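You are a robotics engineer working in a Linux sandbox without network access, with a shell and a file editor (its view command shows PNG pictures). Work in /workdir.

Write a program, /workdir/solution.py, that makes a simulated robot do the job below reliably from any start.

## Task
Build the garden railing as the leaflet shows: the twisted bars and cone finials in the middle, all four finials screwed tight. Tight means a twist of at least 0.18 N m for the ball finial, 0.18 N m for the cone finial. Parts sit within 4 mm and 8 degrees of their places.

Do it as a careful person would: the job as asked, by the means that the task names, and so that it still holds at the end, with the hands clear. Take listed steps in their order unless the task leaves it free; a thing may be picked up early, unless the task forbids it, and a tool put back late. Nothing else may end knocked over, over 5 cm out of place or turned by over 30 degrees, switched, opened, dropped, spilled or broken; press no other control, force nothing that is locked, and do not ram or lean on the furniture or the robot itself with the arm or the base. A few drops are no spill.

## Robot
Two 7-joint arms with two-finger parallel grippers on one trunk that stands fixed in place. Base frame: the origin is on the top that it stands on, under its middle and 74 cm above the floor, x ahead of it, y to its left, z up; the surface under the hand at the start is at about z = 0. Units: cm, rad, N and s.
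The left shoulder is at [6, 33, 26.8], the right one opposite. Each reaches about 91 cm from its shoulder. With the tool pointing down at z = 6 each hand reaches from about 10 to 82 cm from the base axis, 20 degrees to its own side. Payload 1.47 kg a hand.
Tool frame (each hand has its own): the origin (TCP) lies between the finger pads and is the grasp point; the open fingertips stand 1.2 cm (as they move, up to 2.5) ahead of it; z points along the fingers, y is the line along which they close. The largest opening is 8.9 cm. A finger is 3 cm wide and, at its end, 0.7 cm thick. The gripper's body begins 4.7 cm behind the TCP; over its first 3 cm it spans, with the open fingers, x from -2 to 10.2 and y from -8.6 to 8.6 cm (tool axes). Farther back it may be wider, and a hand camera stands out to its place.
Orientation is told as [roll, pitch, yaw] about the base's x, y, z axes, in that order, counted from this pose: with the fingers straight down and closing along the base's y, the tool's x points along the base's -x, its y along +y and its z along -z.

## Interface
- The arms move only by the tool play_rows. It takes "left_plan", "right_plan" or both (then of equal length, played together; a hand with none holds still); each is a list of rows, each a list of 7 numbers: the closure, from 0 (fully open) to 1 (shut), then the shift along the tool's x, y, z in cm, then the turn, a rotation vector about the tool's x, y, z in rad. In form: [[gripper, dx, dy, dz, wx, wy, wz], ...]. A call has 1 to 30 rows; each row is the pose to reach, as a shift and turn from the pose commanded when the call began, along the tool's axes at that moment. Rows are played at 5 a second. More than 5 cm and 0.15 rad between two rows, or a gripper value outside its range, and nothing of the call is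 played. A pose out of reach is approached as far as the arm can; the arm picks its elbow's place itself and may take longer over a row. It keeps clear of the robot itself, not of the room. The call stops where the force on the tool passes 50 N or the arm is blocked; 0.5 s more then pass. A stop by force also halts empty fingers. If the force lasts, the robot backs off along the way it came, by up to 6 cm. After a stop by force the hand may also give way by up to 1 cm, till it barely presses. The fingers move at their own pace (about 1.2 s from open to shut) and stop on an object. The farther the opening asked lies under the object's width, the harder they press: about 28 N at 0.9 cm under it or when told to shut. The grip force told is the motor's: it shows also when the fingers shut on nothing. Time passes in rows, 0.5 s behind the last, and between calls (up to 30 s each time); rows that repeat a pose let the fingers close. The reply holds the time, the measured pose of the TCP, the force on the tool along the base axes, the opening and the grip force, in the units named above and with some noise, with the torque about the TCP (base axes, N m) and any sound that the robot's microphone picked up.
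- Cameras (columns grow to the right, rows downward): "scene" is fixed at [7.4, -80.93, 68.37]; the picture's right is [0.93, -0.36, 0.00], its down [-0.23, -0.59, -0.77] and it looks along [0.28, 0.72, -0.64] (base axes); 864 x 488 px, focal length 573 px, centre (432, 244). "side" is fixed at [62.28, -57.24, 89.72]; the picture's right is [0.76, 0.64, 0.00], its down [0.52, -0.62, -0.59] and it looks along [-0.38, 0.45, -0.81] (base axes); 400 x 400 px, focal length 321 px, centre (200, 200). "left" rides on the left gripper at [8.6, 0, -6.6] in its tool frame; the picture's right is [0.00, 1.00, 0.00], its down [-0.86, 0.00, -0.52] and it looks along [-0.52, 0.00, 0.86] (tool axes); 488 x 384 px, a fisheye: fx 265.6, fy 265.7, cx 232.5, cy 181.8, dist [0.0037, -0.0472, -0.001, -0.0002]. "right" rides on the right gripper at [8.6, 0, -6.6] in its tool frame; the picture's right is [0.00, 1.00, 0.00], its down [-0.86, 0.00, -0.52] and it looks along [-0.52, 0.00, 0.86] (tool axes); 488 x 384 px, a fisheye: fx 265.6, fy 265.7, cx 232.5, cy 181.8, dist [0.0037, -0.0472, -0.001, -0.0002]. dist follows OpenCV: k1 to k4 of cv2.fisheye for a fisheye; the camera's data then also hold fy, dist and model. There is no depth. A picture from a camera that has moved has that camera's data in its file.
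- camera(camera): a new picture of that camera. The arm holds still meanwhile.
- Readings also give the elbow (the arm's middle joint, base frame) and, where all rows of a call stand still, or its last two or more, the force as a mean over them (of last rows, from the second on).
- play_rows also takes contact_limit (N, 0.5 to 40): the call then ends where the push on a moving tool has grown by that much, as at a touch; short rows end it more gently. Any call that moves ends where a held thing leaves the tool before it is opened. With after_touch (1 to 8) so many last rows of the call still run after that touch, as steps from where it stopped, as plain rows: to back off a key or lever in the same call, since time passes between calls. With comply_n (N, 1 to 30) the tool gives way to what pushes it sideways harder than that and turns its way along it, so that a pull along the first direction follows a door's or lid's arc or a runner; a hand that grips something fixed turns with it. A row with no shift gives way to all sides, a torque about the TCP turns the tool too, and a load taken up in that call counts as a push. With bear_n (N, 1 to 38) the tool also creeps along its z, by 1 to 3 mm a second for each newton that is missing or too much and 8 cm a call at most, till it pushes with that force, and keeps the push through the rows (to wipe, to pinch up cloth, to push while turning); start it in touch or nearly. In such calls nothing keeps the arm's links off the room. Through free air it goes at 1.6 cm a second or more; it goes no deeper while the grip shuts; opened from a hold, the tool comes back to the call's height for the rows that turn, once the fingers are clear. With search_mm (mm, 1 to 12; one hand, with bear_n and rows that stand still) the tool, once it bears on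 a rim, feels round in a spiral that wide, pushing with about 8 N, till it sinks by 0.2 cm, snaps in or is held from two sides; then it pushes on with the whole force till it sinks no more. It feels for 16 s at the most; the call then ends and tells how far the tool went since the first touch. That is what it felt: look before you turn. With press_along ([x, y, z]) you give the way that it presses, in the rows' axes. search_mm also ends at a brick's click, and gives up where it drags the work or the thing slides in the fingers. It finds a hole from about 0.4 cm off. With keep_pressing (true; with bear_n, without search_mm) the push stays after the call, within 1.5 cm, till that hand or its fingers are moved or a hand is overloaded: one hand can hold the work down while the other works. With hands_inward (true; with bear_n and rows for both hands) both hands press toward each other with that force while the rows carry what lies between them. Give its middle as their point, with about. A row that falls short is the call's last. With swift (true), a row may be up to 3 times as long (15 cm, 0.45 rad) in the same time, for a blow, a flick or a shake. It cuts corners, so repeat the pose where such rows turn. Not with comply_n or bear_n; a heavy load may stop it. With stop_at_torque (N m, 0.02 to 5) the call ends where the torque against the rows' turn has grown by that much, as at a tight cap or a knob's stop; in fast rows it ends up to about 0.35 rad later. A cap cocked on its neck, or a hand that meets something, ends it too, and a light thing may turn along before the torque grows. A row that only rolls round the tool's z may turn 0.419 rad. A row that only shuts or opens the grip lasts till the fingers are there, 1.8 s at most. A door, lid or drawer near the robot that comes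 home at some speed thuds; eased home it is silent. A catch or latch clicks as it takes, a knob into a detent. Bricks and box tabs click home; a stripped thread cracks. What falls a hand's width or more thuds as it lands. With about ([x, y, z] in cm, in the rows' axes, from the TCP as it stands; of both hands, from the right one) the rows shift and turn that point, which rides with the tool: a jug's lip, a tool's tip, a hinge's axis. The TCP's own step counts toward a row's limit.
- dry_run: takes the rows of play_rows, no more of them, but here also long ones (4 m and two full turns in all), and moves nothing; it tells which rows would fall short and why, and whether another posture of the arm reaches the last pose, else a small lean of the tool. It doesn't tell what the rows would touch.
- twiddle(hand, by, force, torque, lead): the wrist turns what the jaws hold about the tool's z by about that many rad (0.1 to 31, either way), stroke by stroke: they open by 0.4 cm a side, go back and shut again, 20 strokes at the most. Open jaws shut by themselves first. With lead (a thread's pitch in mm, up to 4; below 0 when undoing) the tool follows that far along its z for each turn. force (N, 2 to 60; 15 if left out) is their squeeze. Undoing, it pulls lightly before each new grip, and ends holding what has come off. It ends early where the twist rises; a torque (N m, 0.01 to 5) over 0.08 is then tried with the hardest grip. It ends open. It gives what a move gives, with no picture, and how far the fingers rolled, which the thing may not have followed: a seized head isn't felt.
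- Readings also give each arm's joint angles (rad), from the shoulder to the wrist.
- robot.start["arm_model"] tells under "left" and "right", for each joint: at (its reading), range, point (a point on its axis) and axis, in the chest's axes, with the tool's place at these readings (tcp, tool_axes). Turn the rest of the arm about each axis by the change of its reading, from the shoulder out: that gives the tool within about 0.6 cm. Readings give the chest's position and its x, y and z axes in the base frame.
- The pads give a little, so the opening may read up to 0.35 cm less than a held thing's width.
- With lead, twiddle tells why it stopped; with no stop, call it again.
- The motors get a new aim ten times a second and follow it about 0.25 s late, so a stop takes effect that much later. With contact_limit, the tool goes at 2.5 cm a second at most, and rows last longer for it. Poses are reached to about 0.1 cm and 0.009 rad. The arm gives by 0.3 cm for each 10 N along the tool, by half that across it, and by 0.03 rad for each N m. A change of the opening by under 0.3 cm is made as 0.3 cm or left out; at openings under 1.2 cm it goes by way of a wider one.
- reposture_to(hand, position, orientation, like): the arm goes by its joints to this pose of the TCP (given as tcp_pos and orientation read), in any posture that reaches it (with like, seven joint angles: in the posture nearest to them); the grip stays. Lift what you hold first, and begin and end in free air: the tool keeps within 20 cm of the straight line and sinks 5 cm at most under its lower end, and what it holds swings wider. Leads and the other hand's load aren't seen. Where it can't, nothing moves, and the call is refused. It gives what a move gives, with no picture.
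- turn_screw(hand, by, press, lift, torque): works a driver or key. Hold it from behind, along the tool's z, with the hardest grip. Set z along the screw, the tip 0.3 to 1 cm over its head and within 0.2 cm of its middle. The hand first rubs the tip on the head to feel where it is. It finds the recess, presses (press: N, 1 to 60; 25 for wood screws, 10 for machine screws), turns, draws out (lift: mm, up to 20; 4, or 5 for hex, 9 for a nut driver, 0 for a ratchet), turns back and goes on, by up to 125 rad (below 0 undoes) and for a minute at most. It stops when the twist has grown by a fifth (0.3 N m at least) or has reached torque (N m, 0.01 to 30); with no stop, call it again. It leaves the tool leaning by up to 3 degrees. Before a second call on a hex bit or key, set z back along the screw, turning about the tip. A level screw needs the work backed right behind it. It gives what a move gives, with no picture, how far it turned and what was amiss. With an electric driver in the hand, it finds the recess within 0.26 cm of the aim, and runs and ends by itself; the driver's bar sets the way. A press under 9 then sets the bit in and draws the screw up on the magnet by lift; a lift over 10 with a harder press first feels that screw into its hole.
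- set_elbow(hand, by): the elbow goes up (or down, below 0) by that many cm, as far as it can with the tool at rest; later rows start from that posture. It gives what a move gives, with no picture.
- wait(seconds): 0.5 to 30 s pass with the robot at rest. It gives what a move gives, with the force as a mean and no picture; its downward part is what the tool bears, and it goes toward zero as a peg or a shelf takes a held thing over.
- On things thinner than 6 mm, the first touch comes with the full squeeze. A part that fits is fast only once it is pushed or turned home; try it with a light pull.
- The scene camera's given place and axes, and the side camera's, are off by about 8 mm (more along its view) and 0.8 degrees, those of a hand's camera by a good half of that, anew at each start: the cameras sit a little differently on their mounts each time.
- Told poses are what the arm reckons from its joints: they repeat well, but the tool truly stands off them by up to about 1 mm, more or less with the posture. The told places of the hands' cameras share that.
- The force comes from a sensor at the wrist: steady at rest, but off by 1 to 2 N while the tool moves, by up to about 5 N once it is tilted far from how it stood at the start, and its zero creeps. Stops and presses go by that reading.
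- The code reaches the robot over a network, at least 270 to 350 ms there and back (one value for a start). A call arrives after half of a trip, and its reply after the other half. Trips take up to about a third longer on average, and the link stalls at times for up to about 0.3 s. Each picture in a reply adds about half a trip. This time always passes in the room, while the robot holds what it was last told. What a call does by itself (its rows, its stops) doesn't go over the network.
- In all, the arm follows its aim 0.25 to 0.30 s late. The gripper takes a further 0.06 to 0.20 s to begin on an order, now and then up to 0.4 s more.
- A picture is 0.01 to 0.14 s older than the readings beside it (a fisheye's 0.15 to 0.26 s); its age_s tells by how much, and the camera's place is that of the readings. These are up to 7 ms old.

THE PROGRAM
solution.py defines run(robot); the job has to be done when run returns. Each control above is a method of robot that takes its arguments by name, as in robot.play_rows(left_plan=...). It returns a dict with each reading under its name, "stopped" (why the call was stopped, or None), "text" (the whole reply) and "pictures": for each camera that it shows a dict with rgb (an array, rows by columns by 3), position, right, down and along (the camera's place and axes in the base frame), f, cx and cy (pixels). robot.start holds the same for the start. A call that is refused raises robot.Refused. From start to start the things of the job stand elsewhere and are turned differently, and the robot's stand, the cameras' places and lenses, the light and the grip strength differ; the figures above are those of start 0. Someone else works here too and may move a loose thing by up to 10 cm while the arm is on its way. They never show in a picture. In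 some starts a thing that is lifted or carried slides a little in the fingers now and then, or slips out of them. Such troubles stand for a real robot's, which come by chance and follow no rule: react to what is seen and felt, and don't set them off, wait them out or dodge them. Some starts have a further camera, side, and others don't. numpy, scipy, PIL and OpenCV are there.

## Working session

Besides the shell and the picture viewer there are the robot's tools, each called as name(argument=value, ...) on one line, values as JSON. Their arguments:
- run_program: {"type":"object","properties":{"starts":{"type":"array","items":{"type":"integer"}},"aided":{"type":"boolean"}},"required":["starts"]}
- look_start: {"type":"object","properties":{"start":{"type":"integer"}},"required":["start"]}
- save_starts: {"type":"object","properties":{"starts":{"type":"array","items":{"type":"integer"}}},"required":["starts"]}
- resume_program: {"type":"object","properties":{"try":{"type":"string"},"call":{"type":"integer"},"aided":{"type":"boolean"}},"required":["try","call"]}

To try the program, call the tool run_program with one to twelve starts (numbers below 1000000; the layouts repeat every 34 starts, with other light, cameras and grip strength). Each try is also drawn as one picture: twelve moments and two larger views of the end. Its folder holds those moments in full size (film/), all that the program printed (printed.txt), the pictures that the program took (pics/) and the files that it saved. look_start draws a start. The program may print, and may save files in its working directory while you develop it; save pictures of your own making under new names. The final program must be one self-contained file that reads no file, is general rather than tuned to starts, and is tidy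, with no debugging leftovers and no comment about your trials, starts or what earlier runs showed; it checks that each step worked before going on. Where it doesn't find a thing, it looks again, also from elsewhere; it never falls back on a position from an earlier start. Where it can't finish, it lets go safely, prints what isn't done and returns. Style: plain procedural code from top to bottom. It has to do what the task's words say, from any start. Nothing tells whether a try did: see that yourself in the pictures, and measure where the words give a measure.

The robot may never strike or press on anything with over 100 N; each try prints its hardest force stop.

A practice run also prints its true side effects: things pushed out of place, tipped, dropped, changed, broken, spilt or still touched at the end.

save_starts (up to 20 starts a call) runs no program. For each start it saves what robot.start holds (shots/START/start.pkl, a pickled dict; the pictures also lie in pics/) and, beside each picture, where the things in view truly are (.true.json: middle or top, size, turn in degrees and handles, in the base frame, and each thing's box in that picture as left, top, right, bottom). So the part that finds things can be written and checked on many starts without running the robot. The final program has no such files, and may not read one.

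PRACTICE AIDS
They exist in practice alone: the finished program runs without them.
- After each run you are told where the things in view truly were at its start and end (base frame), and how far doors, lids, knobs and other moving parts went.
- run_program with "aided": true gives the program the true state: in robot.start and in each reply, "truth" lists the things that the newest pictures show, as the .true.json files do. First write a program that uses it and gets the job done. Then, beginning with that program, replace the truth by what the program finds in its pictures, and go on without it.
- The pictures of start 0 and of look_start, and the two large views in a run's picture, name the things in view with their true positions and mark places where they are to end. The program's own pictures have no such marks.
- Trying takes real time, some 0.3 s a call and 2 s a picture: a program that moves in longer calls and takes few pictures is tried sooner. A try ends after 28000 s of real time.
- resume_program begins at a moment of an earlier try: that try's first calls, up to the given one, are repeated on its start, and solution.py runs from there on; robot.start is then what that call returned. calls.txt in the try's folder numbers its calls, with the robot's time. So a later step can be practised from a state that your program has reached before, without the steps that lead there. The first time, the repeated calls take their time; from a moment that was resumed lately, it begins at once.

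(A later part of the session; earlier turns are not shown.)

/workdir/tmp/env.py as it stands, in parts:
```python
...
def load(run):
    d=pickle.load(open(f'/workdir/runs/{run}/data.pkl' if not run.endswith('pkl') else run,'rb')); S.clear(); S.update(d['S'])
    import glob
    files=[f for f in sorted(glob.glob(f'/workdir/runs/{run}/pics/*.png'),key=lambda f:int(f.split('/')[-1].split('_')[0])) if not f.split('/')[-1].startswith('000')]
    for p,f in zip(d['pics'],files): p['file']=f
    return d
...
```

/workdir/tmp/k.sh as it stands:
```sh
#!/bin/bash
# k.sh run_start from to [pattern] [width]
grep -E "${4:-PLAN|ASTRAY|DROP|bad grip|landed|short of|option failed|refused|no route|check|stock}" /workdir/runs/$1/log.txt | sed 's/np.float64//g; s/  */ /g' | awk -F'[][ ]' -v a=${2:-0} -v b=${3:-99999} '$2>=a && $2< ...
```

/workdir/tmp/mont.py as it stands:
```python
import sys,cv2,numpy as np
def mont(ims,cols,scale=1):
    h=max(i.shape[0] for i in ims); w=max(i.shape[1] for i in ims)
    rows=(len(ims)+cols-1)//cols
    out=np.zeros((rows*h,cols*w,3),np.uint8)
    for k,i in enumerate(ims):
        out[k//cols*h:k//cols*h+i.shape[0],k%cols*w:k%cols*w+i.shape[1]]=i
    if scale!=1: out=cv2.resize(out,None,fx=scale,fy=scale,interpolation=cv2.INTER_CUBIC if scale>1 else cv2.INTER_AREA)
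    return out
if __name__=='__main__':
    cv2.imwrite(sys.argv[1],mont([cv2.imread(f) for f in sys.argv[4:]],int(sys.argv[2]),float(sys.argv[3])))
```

View /workdir/tmp/a.png

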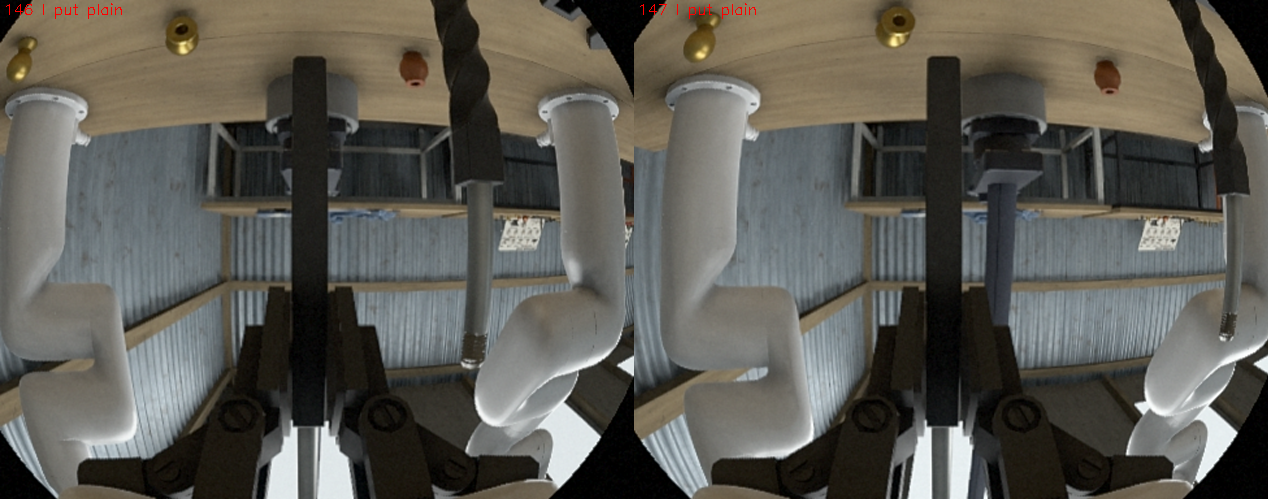

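```bash
cd /workdir; cat > tmp/tt.py <<'E'
exec(open('/workdir/tmp/env.py').read())
d=load(sys.argv[1]); last={}
for i,p in enumerate(d['pics']):
    for t in p['truth'] or []:
        if any(k in t['name'] for k in sys.argv[2].split(',')):
            key=(t['name'],tuple(np.round(t['centre'])),round(t['tilt']/10))
            last.setdefault(key,[t,[]])[1].append(i)
for k,(t,I) in last.items(): print(t['name'],t['centre'],t['foot_top_z'],t['yaw'],t['tilt'],'pics',I[0],'-',I[-1],len(I))
E
python tmp/tt.py 018_start219 twisted,foot,block; echo; python tmp/tt.py 018_start222 twisted,foot,block; tmp/k.sh 018_start219 490 9999 'found|identify .*(tw|pl)|bar ' 200 | tail -30; cat runs/018_start219/printed.txt runs/018_start222/printed.txt
```

```text
foot rail [26.1, -6.7, 2.3] [0.0, 4.6] -13.0 0 pics 0 - 76 77
twisted bar [48.8, 29.8, 10.3] [0.8, 19.8] -100.0 0 pics 0 - 45 46
twisted bar [47.0, 20.0, 10.3] [0.8, 19.8] -100.0 0 pics 0 - 34 35
bar block [47.5, 22.5, 2.0] [0.0, 4.0] -100.0 0 pics 1 - 75 29
twisted bar [35.9, -21.5, 2.3] [-0.2, 4.8] 27.0 79 pics 35 - 52 18
twisted bar [32.4, -10.8, 19.5] [9.9, 29.0] -103.0 2 pics 46 - 46 1
twisted bar [26.6, -9.4, 19.5] [10.0, 29.0] -103.0 2 pics 47 - 47 1
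twisted bar [32.4, -10.5, 19.4] [9.9, 28.9] -103.0 0 pics 48 - 48 1
twisted bar [26.5, -9.2, 19.5] [9.9, 29.0] -103.0 0 pics 49 - 49 1
twisted bar [30.0, -7.6, 10.7] [1.2, 20.2] -103.0 0 pics 50 - 76 27
twisted bar [35.4, 4.3, 0.7] [-0.2, 1.6] 90.0 90 pics 53 - 56 4
twisted bar [29.1, -4.8, 0.7] [-0.1, 1.6] 74.0 90 pics 57 - 76 20

foot rail [21.8, -6.9, 2.3] [0.0, 4.6] -89.0 0 pics 0 - 151 152
twisted bar [39.5, 20.7, 10.3] [0.8, 19.8] -104.0 0 pics 0 - 34 35
twisted bar [37.2, 11.0, 10.3] [0.8, 19.8] -104.0 0 pics 0 - 93 94
bar block [37.8, 13.4, 2.0] [0.0, 4.0] -104.0 0 pics 0 - 151 70
twisted bar [24.8, 0.2, 1.2] [-0.4, 2.7] -89.0 95 pics 35 - 151 117
twisted bar [19.2, -14.0, 19.3] [9.8, 28.8] -179.0 0 pics 94 - 96 2
twisted bar [19.1, -8.0, 19.3] [9.8, 28.8] -179.0 1 pics 95 - 97 2
twisted bar [21.8, -10.9, 10.7] [1.2, 20.2] -179.0 0 pics 98 - 151 54
[548 p67] bar plain -7.5 0.75
[548 p67] bar twisted -2.5 0.28
[548 p67] bar plain 2.5 0.83
[548 p67] bar twisted 7.5 0.25
[548 p67] identify [23.233 -4.683 9.534] [-0.528 0.011 0.849] [('tw0.6', 0.49), ('tw0.6', 0.45), ('tw0.5', 0.45), ('tw0.6', 0.45), ('tw0.6', 0.44), ('tw0.5', 0.44)]
[548 p67] identify [22.153 -4.757 14.47 ] [-0.516 -0.033 0.856] [('tw0.5', 0.27), ('tw0.5', 0.25), ('tw0.6', 0.24), ('tw0.6', 0.24), ('tw0.6', 0.23), ('tw0.6', 0.23)]
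[548 p67] identify [28.977 -5.286 6.292] [-0.517 0.041 0.855] [('tw0.5', 0.25), ('tw0.6', 0.19), ('tw0.6', 0.16), ('tw0.6', 0.15), ('tw0.5', 0.15), ('tw0.5', 0.13)]
[548 p67] bar plain -7.5 0.76
[548 p67] bar twisted -2.5 0.27
[548 p67] bar plain 2.5 0.81
[548 p67] bar twisted 7.5 0.26
[548 p67] identify [24.157 -4.845 9.225] [-0.411 -0.018 0.912] [('tw0.4', 0.45), ('tw0.4', 0.43), ('tw0.4', 0.42), ('tw0.4', 0.42), ('tw0.4', 0.41), ('tw0.4', 0.4)]
[548 p67] identify [20.361 -3.292 6.582] [-0.392 -0.067 0.918] [('tw0.4', 0.32), ('tw0.4', 0.32), ('tw0.4', 0.3), ('tw0.4', 0.25), ('tw0.4', 0.25), ('tw0.4', 0.24)]
[548 p67] identify [24.612 -4.545 6.704] [-0.466 -0.013 0.885] [('tw0.5', 0.42), ('tw0.5', 0.4), ('tw0.5', 0.38), ('tw0.5', 0.36), ('tw0.5', 0.35), ('tw0.4', 0.31)]
[605 p72] bar plain -7.5 0.75
[605 p72] bar twisted -2.5 0.27
[605 p72] bar plain 2.5 0.84
[605 p72] bar twisted 7.5 0.27
[605 p72] identify [23.499 -4.735 9.348] [-0.546 0.02 0.838] [('tw0.6', 0.49), ('tw0.6', 0.47), ('tw0.6', 0.46), ('tw0.6', 0.46), ('tw0.6', 0.45), ('tw0.6', 0.45)]
[605 p72] identify [26.592 -4.624 6.678] [-0.428 0.035 0.903] [('tw0.4', 0.32), ('tw0.5', 0.32), ('tw0.4', 0.3), ('tw0.4', 0.29), ('tw0.5', 0.25), ('tw0.5', 0.24)]
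[605 p72] identify [28.386 -5.567 6.3 ] [-0.506 -0.024 0.862] [('tw0.5', 0.33), ('tw0.5', 0.3), ('tw0.5', 0.3), ('tw0.5', 0.3), ('tw0.6', 0.3), ('tw0.5', 0.3)]
[658 p77] bar plain -7.5 0.72
[658 p77] bar twisted -2.5 0.24
[658 p77] bar plain 2.5 0.86
[658 p77] bar twisted 7.5 0.2
[658 p77] identify [23.412 -4.657 9.054] [-0.5 -0. 0.866] [('tw0.5', 0.49), ('tw0.5', 0.45), ('tw0.5', 0.44), ('tw0.5', 0.43), ('tw0.5', 0.43), ('tw0.5', 0.43)]
[658 p77] identify [25.807 -4.582 8.538] [-0.429 -0.034 0.903] [('tw0.4', 0.26), ('tw0.4', 0.25), ('tw0.5', 0.24), ('tw0.4', 0.22), ('tw0.4', 0.22), ('tw0.5', 0.21)]
[658 p77] identify [26.47 -3.949 0.75 ] [ 0.96 -0.28 -0. ] [('tw1.6', 0.85), ('tw1.6', 0.85), ('tw1.6', 0.82), ('tw1.6', 0.78), ('tw1.6', 0.76), ('tw1.6', 0.71)]
[658 p77] found twisted 0.85 [27.67 -4.299 0.75 ] 1.57
[658 p77] TRUE twisted bar [29.1, -4.8, 0.7] [-0.1, 1.6] 74.0 90
the part has left the fingers; looking again
the part has left the fingers; looking again
Stopped: neither hand can bring a twisted bar to its place. Not done: twisted bar, plain bar, plain bar, straight rail, knuckle, knuckle, knuckle, knuckle, scrolled rail, cone finial, cone finial, ball finial, ball finial.
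real time 774 cpu 130 MB 287
the part has left the fingers; looking again
the twisted bar cannot be gripped as planned; looking again
Stopped: neither hand can bring a twisted bar to its place. Not done: twisted bar, plain bar, plain bar, straight rail, knuckle, knuckle, knuckle, knuckle, scrolled rail, cone finial, cone finial, ball finial, ball finial.
real time 3323 cpu 1035 MB 386
```

```bash
cd /workdir; ls runs | tr '\n' ' '; du -sh runs; df -h /workdir | tail -1
```

```text
003_start0 004_start0 004_start17 004_start2 004_start6 005_start0 006_start0 007_start0 008_start0 009_start0 010_start0 010_start31 010_start32 011_start102 011_start119 011_start123 012_start136 012_start137 012_start138 012_start139 012_start140 012_start141 012_start142 012_start144 012_start145 012_start153 012_start157 012_start158 013_start136 013_start137 013_start138 013_start139 013_start140 013_start141 013_start142 013_start144 013_start145 013_start153 013_start157 013_start158 014_start136 014_start137 014_start139 014_start140 014_start141 014_start144 014_start153 014_start158 015_start0 016_start170 016_start175 016_start176 016_start180 016_start187 016_start192 016_start195 016_start201 017_start204 017_start205 017_start206 017_start207 017_start208 017_start209 017_start210 017_start211 017_start212 017_start215 018_start216 018_start217 018_start218 018_start219 018_start220 018_start221 018_start222 018_start223 018_start224 018_start225 2.6G	runs
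/dev/vda        252G  4.3G   77G   6% /
```

```bash
cd /workdir; for s in 220 223; do echo "=== $s"; tmp/k.sh 018_start$s 0 2000 'PLAN (str|scr)|ASTRAY|DROP|bad grip|landed|short of|option failed|found str|TRUE str|refit str' 150 | head -60; done; tmp/k.sh 018_start221 378 410 '.' 250
```

```text
=== 220
[34 p8] found straight 0.82 [ 43.593 -39.397 1.567] 0.0
[168 p31] found straight 0.75 [ 43.583 -39.363 1.584] 0.03
[205 p33] found straight 0.75 [ 43.582 -39.362 1.583] 0.03
[226 p34] found straight 0.75 [ 43.583 -39.363 1.583] 0.03
[572 p58] PLAN straight 0.0 right 6.9 0 [ 43.569 -39.363 1.184] 0.03
[580 p59] refit straight [-0.013 0.051 0.045] 0.01 0.9 0.81 0.03
[584 p60] refit straight [-0.011 -0.021 0.003] 0.01 0.92 0.83 -0.0
[584 p60] TRUE straight rail [43.6, -39.4, 1.6] [1.2, 2.0] -94.0 0
[597 p60] DROP straight 0.96 [ 26.77 -13.54 28.08]
[603 p60] ASTRAY the part has left the fingers
[706 p81] found straight 0.88 [ 30.45 -18.348 1.086] 0.04
[706 p81] TRUE straight rail [30.4, -18.4, 1.0] [0.0, 2.0] -173.0 3
[744 p85] found straight 0.86 [ 30.446 -18.348 1.028] 0.04
[744 p85] TRUE straight rail [30.4, -18.4, 1.0] [0.0, 2.0] -173.0 3
[762 p86] found straight 0.86 [ 30.447 -18.348 1.029] 0.04
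[762 p86] TRUE straight rail [30.4, -18.4, 1.0] [0.0, 2.0] -173.0 3
[762 p86] PLAN straight 0.0 left 1.9 2.2 stop rough [ 30.464 -18.341 0.63 ] 0.04
[794 p87] refit straight [ 0.062 -0.066 -0.055] 0.04 0.76 0.89 -0.05
[797 p88] refit straight [-0.007 -0.052 0.143] 0.04 0.7 0.85 0.1
[797 p88] TRUE straight rail [30.4, -18.4, 1.0] [0.0, 2.0] -173.0 3
[820 p88] landed 0.36 [44.56, 38.63, 2.97] [-0.3, 0.001, -2.62] F [-0.3, -1.2, -2.5] gap 2.51
[929 p104] found straight 0.83 [45.891 40.247 0.686] 0.23
[929 p104] TRUE straight rail [45.9, 40.2, 0.4] [0.0, 0.8] -150.0 0
[973 p107] found straight 0.81 [45.921 40.255 0.692] 0.22
[973 p107] TRUE straight rail [45.9, 40.2, 0.4] [0.0, 0.8] -150.0 0
[993 p108] found straight 0.81 [45.918 40.253 0.693] 0.22
[993 p108] TRUE straight rail [45.9, 40.2, 0.4] [0.0, 0.8] -150.0 0
[993 p108] PLAN straight 0.0 left 4.4 0.0 stop rough [45.962 40.176 0.303] 0.22
[1023 p109] refit straight [ 0.006 0.012 -0.149] 0.11 0.89 0.87 0.02
[1027 p110] refit straight [-0.066 -0.003 -0.02 ] 0.04 0.85 0.78 0.08
[1027 p110] TRUE straight rail [45.9, 40.2, 0.4] [0.0, 0.8] -150.0 0
[1033 p110] bad grip [46.25, 39.78, 3.27] [-0.187, 0.001, -2.621] F [-0.8, -3.2, 6.6] gap 0.0
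[1038 p110] ASTRAY the straight rail cannot be gripped as planned
[1157 p132] found straight 0.85 [45.63 40.893 0.562] 0.13
[1157 p132] TRUE straight rail [45.6, 40.9, 0.4] [0.0, 0.8] -150.0 0
[1206 p136] found straight 0.83 [45.625 40.912 0.554] 0.02
[1206 p136] TRUE straight rail [45.6, 40.9, 0.4] [0.0, 0.8] -150.0 0
[1236 p138] found straight 0.81 [45.643 40.913 0.597] 0.0
[1236 p138] TRUE straight rail [45.6, 40.9, 0.4] [0.0, 0.8] -150.0 0
[1236 p138] PLAN straight 0.0 left 6.5 0 [45.643 40.913 0.197] 0.0
[1260 p139] refit straight [-0.014 0.019 -0.038] 0.0 0.92 0.89 0.02
[1264 p140] refit straight [ 0.019 0.014 -0.024] 0.0 0.89 0.86 -0.03
[1264 p140] TRUE straight rail [45.6, 40.9, 0.4] [0.0, 0.8] -150.0 0
[1273 p140] DROP straight 0.08 [47.05 37.14 9.24]
[1278 p140] ASTRAY the part has left the fingers
[1396 p161] found straight 0.89 [47.996 34.197 0.433] 0.02
[1396 p161] TRUE straight rail [47.9, 34.1, 0.4] [0.0, 0.8] -152.0 0
[1450 p165] found straight 0.8 [47.904 34.134 0.68 ] 0.22
[1450 p165] TRUE straight rail [47.9, 34.1, 0.4] [0.0, 0.8] -152.0 0
[1468 p166] found straight 0.8 [47.962 34.091 0.616] 0.18
[1468 p166] TRUE straight rail [47.9, 34.1, 0.4] [0.0, 0.8] -152.0 0
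[1468 p166] PLAN straight 0.0 left 6.8 0 [47.928 34.156 0.222] 0.18
[1494 p167] refit straight [-0.036 -0.003 -0.115] 0.09 0.84 0.87 0.06
[1498 p168] refit straight [-0.011 -0.01 -0.016] 0.04 0.85 0.74 -0.02
[1498 p168] TRUE straight rail [47.9, 34.1, 0.4] [0.0, 0.8] -152.0 0
[1528 p170] TRUE straight rail [26.3, -12.3, 20.8] [20.1, 21.5] -1.0 3
[1549 p171] TRUE straight rail [26.3, -12.3, 15.1] [14.7, 15.5] 0.0 0
[1587 p173] DROP knuckle 0.97 [15.32 -4.21 55.33]
[1592 p173] ASTRAY the part has left the fingers
[1708 p194] found straight 0.89 [ 26.269 -12.341 15.153] 0.26
=== 223
[36 p8] found straight 0.81 [ 42.516 -35.962 1.71 ] 0.03
[152 p29] found straight 0.75 [ 42.493 -35.987 1.606] 0.04
[191 p31] found straight 0.75 [ 42.494 -35.988 1.606] 0.04
[211 p32] found straight 0.75 [ 42.494 -35.988 1.605] 0.04
[552 p56] PLAN straight 0.0 right 6.4 0 [ 42.48 -35.992 1.205] 0.04
[562 p57] refit straight [ 0.01 -0.009 0.025] 0.01 0.89 0.82 0.07
[565 p58] refit straight [0.014 0.002 0.027] 0.01 0.94 0.84 0.01
[565 p58] TRUE straight rail [42.4, -36.0, 1.6] [1.2, 2.0] -80.0 0
[580 p58] DROP straight 0.96 [29.12 -4.63 28.02]
[585 p58] ASTRAY the part has left the fingers
[697 p78] found straight 0.88 [29.278 -4.71 1.503] 0.01
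[697 p78] TRUE straight rail [29.2, -4.7, 1.4] [1.0, 1.8] 162.0 0
[751 p83] found straight 0.61 [34.171 -5.009 14.779] 1.24
[751 p83] TRUE straight rail [29.2, -4.7, 1.4] [1.0, 1.8] 162.0 0
[802 p87] short of ['straight']
[863 p93] found straight 0.78 [30.024 -4.956 1.92 ] 0.14
[863 p93] TRUE straight rail [29.2, -4.7, 1.4] [1.0, 1.8] 162.0 0
[949 p98] short of ['straight']
[1024 p104] found straight 0.57 [32.413 -4.228 13.815] 1.1
[1024 p104] TRUE straight rail [29.2, -4.7, 1.4] [1.0, 1.8] 162.0 0
[1110 p108] short of ['straight']
[1235 p117] found straight 0.57 [25.03 -1.941 12.813] 1.09
[1235 p117] TRUE straight rail [29.2, -4.7, 1.4] [1.0, 1.8] 162.0 0
[1284 p120] found straight 0.87 [29.316 -4.808 1.312] 2.4
[1284 p120] TRUE straight rail [29.2, -4.7, 1.4] [1.0, 1.8] 162.0 0
[1284 p120] PLAN straight 0.0 left -4.2 6.4 stop rough [29.232 -5.065 1.017] 0.74
[1322 p121] refit straight [-0.116 0.219 0.054] 0.62 0.5 0.75 0.0
[1326 p122] refit straight [0.105 0.105 0.024] 0.53 0.49 0.7 0.0
[1326 p122] TRUE straight rail [29.2, -4.7, 1.4] [1.0, 1.8] 162.0 0
[1346 p122] landed 0.76 [42.58, 47.53, 3.92] [-0.642, -0.011, -2.618] F [0.8, -0.2, 0.3] gap 0.8
[1417 p133] found straight 0.79 [42.003 48.388 0.639] 0.2
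[1417 p133] TRUE straight rail [42.0, 48.5, 0.4] [0.0, 0.8] -151.0 0
[1455 p136] found straight 0.81 [42.011 48.395 0.588] 0.16
[1455 p136] TRUE straight rail [42.0, 48.5, 0.4] [0.0, 0.8] -151.0 0
[1483 p138] found straight 0.81 [42.02 48.405 0.505] 0.06
[1483 p138] TRUE straight rail [42.0, 48.5, 0.4] [0.0, 0.8] -151.0 0
[1483 p138] PLAN straight 0.0 left 6.9 0 [42.008 48.426 0.106] 0.06
[1505 p139] refit straight [ 0.004 0.013 -0.04 ] 0.03 0.89 0.88 0.06
[1508 p140] refit straight [-0.06 -0.006 -0.055] 0.01 0.84 0.8 -0.0
[1508 p140] TRUE straight rail [42.0, 48.5, 0.4] [0.0, 0.8] -151.0 0
[1521 p140] DROP straight 0.36 [46.08 28.53 27.97]
[1527 p140] ASTRAY the part has left the fingers
[1623 p158] found straight 0.77 [45.816 23.356 3.821] 0.28
[1623 p158] TRUE straight rail [45.8, 23.4, 3.8] [0.0, 7.5] -167.0 15
[1662 p162] found straight 0.77 [45.828 23.36 3.875] 0.29
[1662 p162] TRUE straight rail [45.8, 23.4, 3.8] [0.0, 7.5] -167.0 15
[1690 p164] found straight 0.74 [45.838 23.36 3.853] 0.27
[1690 p164] TRUE straight rail [45.8, 23.4, 3.8] [0.0, 7.5] -167.0 15
[1690 p164] PLAN straight 0.0 left 3.8 1.0 stop rough [45.735 23.387 3.467] 0.27
[1714 p165] refit straight [-0.063 0.043 -0.051] 0.26 0.9 0.74 0.04
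[1718 p166] refit straight [ 0.019 -0.008 0.026] 0.25 0.88 0.66 -0.03
[1718 p166] TRUE straight rail [45.8, 23.4, 3.8] [0.0, 7.5] -167.0 15
[1735 p166] landed 0.42 [43.69, 49.43, 2.52] [0.002, 0.0, -2.618] F [-0.8, -0.6, -2.0] gap 2.48
[1824 p179] found straight 0.82 [42.071 48.474 0.478] 0.04
[1824 p179] TRUE straight rail [42.1, 48.5, 0.4] [0.0, 0.8] -150.0 0
[1878 p184] found straight 0.8 [42.065 48.478 0.647] 0.21
[1878 p184] TRUE straight rail [42.1, 48.5, 0.4] [0.0, 0.8] -150.0 0
[1878 p184] PLAN straight 0.0 left 4.4 0.0 stop rough [42.106 48.406 0.255] 0.21
[1900 p185] refit straight [-0.013 0.046 -0.151] 0.1 0.89 0.89 0.01
[1903 p186] refit straight [-0.044 0.029 0.025] 0.02 0.87 0.79 0.04
[378 p41] railing [-0.016 0.05 ] 0.95
[378 p41] check twisted [((-0.12), 0.7), ((0.56), 0.37), ((1.54), 0.41), ((1.86), 0.44), ((2.5), 0.27), ((3.5), 0.28)]
[378 p41] TRUE twisted bar [38.1, 15.0, 10.7] [1.2, 20.2] -81.0 0
[378 p41] PLAN twisted 4.0 right 5.2 1.2 [ 80.041 -17.094 0.8 ] 0.0
[390 p42] refit twisted [-0.046 -0.022 0. ] 0.01 0.9 0.27 0.04
[394 p42] TRUE twisted bar [80.1, -17.0, 10.3] [0.8, 19.8] 167.0 0
[399 p42] grip [79.64, -16.95, 15.5] [-0.005, -0.302, -0.228] F [0.5, -0.1, 1.2] gap 1.2 hardest press of base, trunk or arm so far: 45 N stops so far: 1
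[402 p42] refused [ 0.2 1. 0.1 0.6 -0.2 1.3 -2.6] [0.9 0.4 0. 1.6 0.3 1. 2.2]
[402 p42] detour 1
[402 p42] refused [ 0.2 1. 0.1 0.6 -0.2 1.3 -2.6] [ 0.5 0.4 -0.2 0.8 0. 1.6 0.2]
[402 p42] detour 2
[404 p42] refused [ 0.2 0.9 0.1 0.7 -0.2 1.3 -2.6] [ 0.2 0.4 0.4 1.1 -0.1 0.3 1.3]
[404 p42] option failed [42.635 17.953 24.601] 1.9828886023690244
[404 p42] ASTRAY there is no way for the twisted bar
```

```bash
cd /workdir; cat > tmp/ref.py <<'E'
import pickle,glob,re,collections,numpy as np
np.set_printoptions(precision=2,suppress=True,linewidth=200)
for f in sorted(glob.glob('runs/01[3-9]_*/data.pkl')+glob.glob('runs/02*/data.pkl')):
    try: d=pickle.load(open(f,'rb'))
    except Exception as e: continue
    L=d['log']; n=sum(l['call']=='reposture_to' for l in L)
    for i,l in enumerate(L):
        if 'refused' in l:
            h=l['args'].get('hand'); p=[x for x in L[:i] if 'refused' not in x and 'left_tcp_pos' in x][-1]
            print(f[5:17],n,i,h,np.array(p[h+'_tcp_pos']),np.array(p[h+'_joint angles']),'->',np.array(l['args']['position']),np.array(l['args']['like']),p[h+'_finger_gap'],l['refused'][:230])
E
python tmp/ref.py | cut -c1-420 | tail -32
```

```text
014_start141 90 377 right [ 64.65 -45.14  26.79] [-0.22  0.39 -0.02  1.44  0.09  1.27  2.09] -> [  9.13 -21.71  20.  ] [ 0.   -0.68  0.81  2.63 -2.78 -1.33  2.57] 5.28 it found no way there; nothing moved
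014_start141 90 378 right [ 64.65 -45.14  26.79] [-0.22  0.39 -0.02  1.44  0.09  1.27  2.09] -> [  8.29 -21.48  16.  ] [ 0.13 -0.67  0.95  2.69 -2.76 -1.18  2.27] 5.28 it found no way there; nothing moved
014_start141 90 384 right [  9.79 -22.42  15.98] [ 2.27 -0.76 -0.89  2.73  2.8  -1.14 -1.91] -> [  9.92 -20.34  16.  ] [ 1.16 -0.58 -0.    2.77  0.06  1.55  0.09] 5.28 it found no way there; nothing moved
014_start141 90 386 right [ 12.41 -14.84  32.02] [ 2.46 -0.61 -0.9   2.14  2.95 -1.54 -1.96] -> [ 11.12 -21.53  32.  ] [-0.22 -1.01  0.62  2.36  0.28  2.24 -0.41] 5.28 it found no way there; nothing moved
014_start141 90 387 right [ 12.41 -14.84  32.02] [ 2.46 -0.61 -0.9   2.14  2.95 -1.54 -1.96] -> [ 11.55 -23.17  32.  ] [-0.63 -1.15  0.57  2.42  0.32  2.35 -0.36] 5.28 it found no way there; nothing moved
014_start141 90 393 right [ 11.9  -16.12  24.06] [ 2.29 -0.53 -0.92  2.36  2.96 -1.31  1.02] -> [ 11.12 -21.53  24.  ] [-0.19 -1.07  0.73  2.59  0.4   2.06  2.73] 5.28 it found no way there; nothing moved
014_start141 90 394 right [ 11.9  -16.12  24.06] [ 2.29 -0.53 -0.92  2.36  2.96 -1.31  1.02] -> [  9.92 -20.34  24.  ] [ 0.16 -0.98  0.75  2.56  0.32  1.96  2.61] 5.28 it found no way there; nothing moved
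014_start141 90 395 right [ 11.9  -16.12  24.06] [ 2.29 -0.53 -0.92  2.36  2.96 -1.31  1.02] -> [ 11.55 -23.17  10.15] [-0.54 -1.25  1.1   2.93  0.84  1.92  2.78] 5.28 it found no way there; nothing moved
014_start141 90 401 right [  9.79 -22.37  28.01] [ 2.25 -0.85 -0.65  2.47  2.95 -1.5  -1.84] -> [  7.44 -21.71  28.  ] [ 0.41 -0.83  0.66  2.47 -2.95 -1.5   1.89] 3.95 it found no way there; nothing moved
014_start141 90 412 right [ 11.97 -16.11  24.04] [ 2.3  -0.54 -0.93  2.36  2.96 -1.31  1.03] -> [ 11.12 -21.53  24.  ] [-0.19 -1.07  0.73  2.59  0.4   2.06 -0.41] 5.28 it found no way there; nothing moved
014_start141 90 413 right [ 11.97 -16.11  24.04] [ 2.3  -0.54 -0.93  2.36  2.96 -1.31  1.03] -> [ 11.55 -23.17  20.  ] [-0.57 -1.28  0.78  2.75  0.54  2.14 -0.36] 5.28 it found no way there; nothing moved
014_start141 90 415 right [ 11.96 -16.14  24.  ] [ 2.31 -0.54 -0.93  2.36  2.96 -1.31  1.03] -> [ 11.12 -21.53  24.  ] [-0.19 -1.07  0.73  2.59  0.4   2.06  2.73] 5.28 it found no way there; nothing moved
014_start141 90 416 right [ 11.96 -16.14  24.  ] [ 2.31 -0.54 -0.93  2.36  2.96 -1.31  1.03] -> [  9.92 -20.34  24.  ] [ 0.16 -0.98  0.75  2.56  0.32  1.96  2.61] 5.28 it found no way there; nothing moved
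014_start141 90 417 right [ 11.96 -16.14  24.  ] [ 2.31 -0.54 -0.93  2.36  2.96 -1.31  1.03] -> [ 11.55 -23.17  10.15] [-0.54 -1.25  1.1   2.93  0.84  1.92  2.78] 5.28 it found no way there; nothing moved
016_start170 84 329 left [ 11.02 -10.99  52.  ] [ 1.56 -0.02 -0.27  1.26  0.29  1.82  1.9 ] -> [34.26  4.68 52.  ] [ 0.91 -0.25  0.03  1.51 -0.25  1.71 -2.18] 2.63 it found no way there; nothing moved
016_start192 94 966 right [25.4   5.08 12.03] [1.01 0.44 0.05 1.77 0.07 1.49 0.14] -> [ 42.82 -16.58  12.  ] [ 1.04  0.84 -0.53  1.48 -0.15  1.9   2.58] 2.7 it found no way there; nothing moved
016_start201 126 577 left [30.94 24.82 11.97] [ 0.65 -0.28 -0.04  2.67 -0.42  1.13  2.53] -> [37.53 54.71 12.  ] [-0.77 -0.18 -0.    2.65  0.82  0.65 -1.86] 2.69 it found no way there; nothing moved
017_start207 158 547 left [21.55 24.17  8.28] [-0.04 -0.12 -0.21  2.83  0.59  1.27 -2.83] -> [19.41  6.5   8.  ] [ 0.83 -0.01 -0.    2.54  0.47  1.06  0.5 ] 2.63 it found no way there; nothing moved
017_start211 162 102 right [46.59 22.08 24.97] [ 0.93  1.01  0.02  0.45 -0.01  1.68 -0.05] -> [40.71 -0.56 41.06] [ 1.11 -0.01 -0.24  1.55 -0.22  1.57 -1.03] 1.2 it found no way there; nothing moved
018_start216 318 59 right [ 42.86 -32.93  70.59] [-0.02 -0.6   0.01  1.6   0.01  1.2   2.6 ] -> [ 49.67 -30.32  15.59] [ 0.06 -0.01 -0.    2.28 -0.    0.88  2.48] 8.88 it found no way there; nothing moved
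018_start217 325 881 left [45.41 40.92  8.52] [-0.04 -0.04 -0.04  2.63 -1.16  0.51 -1.12] -> [46.84 39.55  8.  ] [ 0.21  0.57  0.    1.9  -0.68  1.51  2.66] 2.58 it found no way there; nothing moved
018_start217 325 1049 right [18.63 -8.5  32.05] [-0.16 -0.91  0.29  2.67  1.05  1.86 -2.06] -> [ 28.75 -13.45  32.  ] [ 0.67 -0.38  0.    2.12  0.04  1.67  0.15] 2.55 it found no way there; nothing moved
018_start218 382 917 left [62.32 10.94 59.29] [ 0.28 -0.18  0.08  1.82  1.06  0.34  0.58] -> [53.1  29.52  8.  ] [0.04 0.13 0.   2.46 2.   0.35 2.33] 2.39 it found no way there; nothing moved
018_start218 382 919 left [41.67  4.86 48.24] [ 0.51 -0.69  0.32  2.51  1.26 -0.05  0.66] -> [53.1  29.52  8.  ] [0.04 0.13 0.   2.46 2.   0.35 2.33] 2.39 it found no way there; nothing moved
018_start218 382 920 left [41.67  4.86 48.24] [ 0.51 -0.69  0.32  2.51  1.26 -0.05  0.66] -> [ 32.91 -11.6   67.34] [ 0.59 -0.45  0.41  1.9   1.84  0.14  2.54] 2.39 it found no way there; nothing moved
018_start220 352 591 left [42.9  32.86 70.52] [-0.01 -0.6   0.01  1.6   0.    1.2   0.55] -> [48.83 33.24 14.61] [-0.01 -0.03  0.    2.32  0.    0.84 -0.86] 5.02 it found no way there; nothing moved
018_start221 364 156 right [ 79.63 -16.87  24.92] [ 0.24  0.99  0.06  0.56 -0.2   1.32 -2.62] -> [42.63 17.95 24.6 ] [0.88 0.38 0.   1.56 0.27 1.02 2.16] 1.2 it found no way there; nothing moved
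018_start221 364 157 right [ 79.63 -16.87  24.92] [ 0.24  0.99  0.06  0.56 -0.2   1.32 -2.62] -> [60.32 -7.71 53.5 ] [ 0.55  0.38 -0.15  0.76  0.02  1.62  0.25] 1.2 it found no way there; nothing moved
018_start221 364 159 right [ 78.11 -17.23  27.53] [ 0.23  0.88  0.07  0.69 -0.2   1.32 -2.62] -> [73.65  1.73 62.82] [ 0.18  0.44  0.41  1.08 -0.07  0.32  1.3 ] 1.2 it found no way there; nothing moved
018_start223 339 312 left [25.01 29.82 15.9 ] [-0.36 -0.75  0.52  2.77  0.27  1.36  2.78] -> [16.37 21.18 20.79] [ 0.05 -1.48  0.5   2.88  0.5   1.71 -1.55] 2.76 it found no way there; nothing moved
018_start223 339 1038 right [ 25.39 -10.6   27.38] [-0.2  -0.04  0.73  2.03  0.37  1.9  -0.53] -> [ 27.32 -11.9   36.  ] [-0.89  0.52  1.59  1.79  0.25  2.07 -2.19] 2.64 it found no way there; nothing moved
018_start224 299 841 right [ 19.16 -38.41  79.01] [-0.07  0.58 -2.2   1.31 -2.35  2.78 -2.23] -> [ 21.61 -48.33  76.83] [ 0.48  0.67 -1.76  1.52 -1.81  2.42 -2.02] 4.98 it found no way there; nothing moved
```

```bash
cd /workdir; cat > tmp/drops.py <<'E'
import pickle,glob,re,sys,numpy as np
np.set_printoptions(precision=1,suppress=True,linewidth=200)
for f in sorted(sum([glob.glob(f'runs/{p}/data.pkl') for p in sys.argv[1:]],[])):
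    try: d=pickle.load(open(f,'rb'))
    except Exception as e: continue
    L=[l for l in d['log'] if 'left_finger_gap' in l and l['call']!='dry_run']; grips=0; out=[]
    for h in ('left','right'):
        held=None
        for i,l in enumerate(L):
            g,F=l[h+'_finger_gap'],l[h+'_finger_force']
            if held is None and g>.5 and F>8 and l['call']=='play_rows': held=(l['clock'],np.array(l[h+'_tcp_pos']),g); grips+=1
            elif held is not None and (g<.3 or 'left the' in (l['stopped'] or '')):
                out.append(f"   {h} t={l['clock']:.0f} after {L[i-1]['clock']-held[0]:.0f}..{l['clock']-held[0]:.0f}s from {held[1]} at {np.array(l[h+'_tcp_pos'])} w={held[2]} {l['call']} {(l['stopped'] or '')[:50]}"); held=None
            elif held is not None and F<3: held=None
    print(f[5:17],'grips',grips); print('\n'.join(out)) if out else 0
E
python tmp/drops.py '013*' '014*' '015*' '016*'
```

```text
013_start136 grips 0
013_start137 grips 2
   right t=1365 after 3..6s from [41.6 24.5 17.1] at [38.9  2.6 29.8] w=0.79 reposture_to stopped (right hand): the held thing left the tool
013_start139 grips 1
013_start140 grips 2
013_start141 grips 3
013_start145 grips 3
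013_start157 grips 2
013_start158 grips 3
014_start136 grips 22
   left t=1792 after 40..62s from [ 42.  -18.3   4.3] at [16.4  0.1 24.8] w=2.67 twiddle the grip shut on nothing
   left t=2010 after 39..62s from [ 42.  -18.2   4.3] at [16.2  0.1 25. ] w=2.67 twiddle the grip shut on nothing
014_start137 grips 11
014_start139 grips 2
014_start140 grips 15
   right t=818 after 0..2s from [29.5 11.4  3. ] at [29.5 11.4  7.1] w=2.67 play_rows stopped in row 5 (right hand): the held thing left
014_start141 grips 8
014_start144 grips 4
   right t=440 after 0..2s from [46.4 12.1  4.5] at [46.2 12.1  9.4] w=1.44 play_rows stopped in row 6 (right hand): the held thing left
014_start153 grips 4
014_start158 grips 4
015_start0/d grips 0
016_start170 grips 11
   right t=916 after 6..7s from [ 50.4 -26.8   3. ] at [29.4  1.9 27.5] w=2.41 play_rows stopped in row 1 (right hand): the held thing left
016_start175 grips 12
   left t=996 after 4..6s from [ 17.  -10.9   2.8] at [ 17.8 -10.7  28.1] w=2.64 reposture_to stopped (left hand): the held thing left the tool;
   right t=1088 after 4..7s from [ 18.  -44.5   3. ] at [ 36.4 -36.6  28.8] w=2.59 reposture_to stopped (right hand): the held thing left the tool
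016_start176 grips 10
   right t=903 after 4..8s from [ 50.6 -32.5   2.8] at [ 31.8 -19.4  28.3] w=2.41 reposture_to stopped (right hand): the held thing left the tool
016_start180 grips 8
   right t=1171 after 2..4s from [ 26.3 -53.5   2.8] at [ 26.3 -53.5  24.2] w=2.61 play_rows stopped in row 5 (right hand): the held thing left
016_start187 grips 2
   right t=236 after 3..6s from [ 80.2 -17.   17.4] at [50.1 14.1 25.9] w=0.8 reposture_to stopped (right hand): the held thing left the tool
016_start192 grips 16
016_start195 grips 5
016_start201 grips 23
   left t=1590 after 0..2s from [18.  32.4  4.2] at [18.  32.4  8.3] w=2.61 play_rows stopped in row 5 (left hand): the held thing left 
   left t=1706 after 2..4s from [38.  54.4  4.4] at [37.9 54.4 23.7] w=2.54 play_rows stopped in row 4 (left hand): the held thing left 
```

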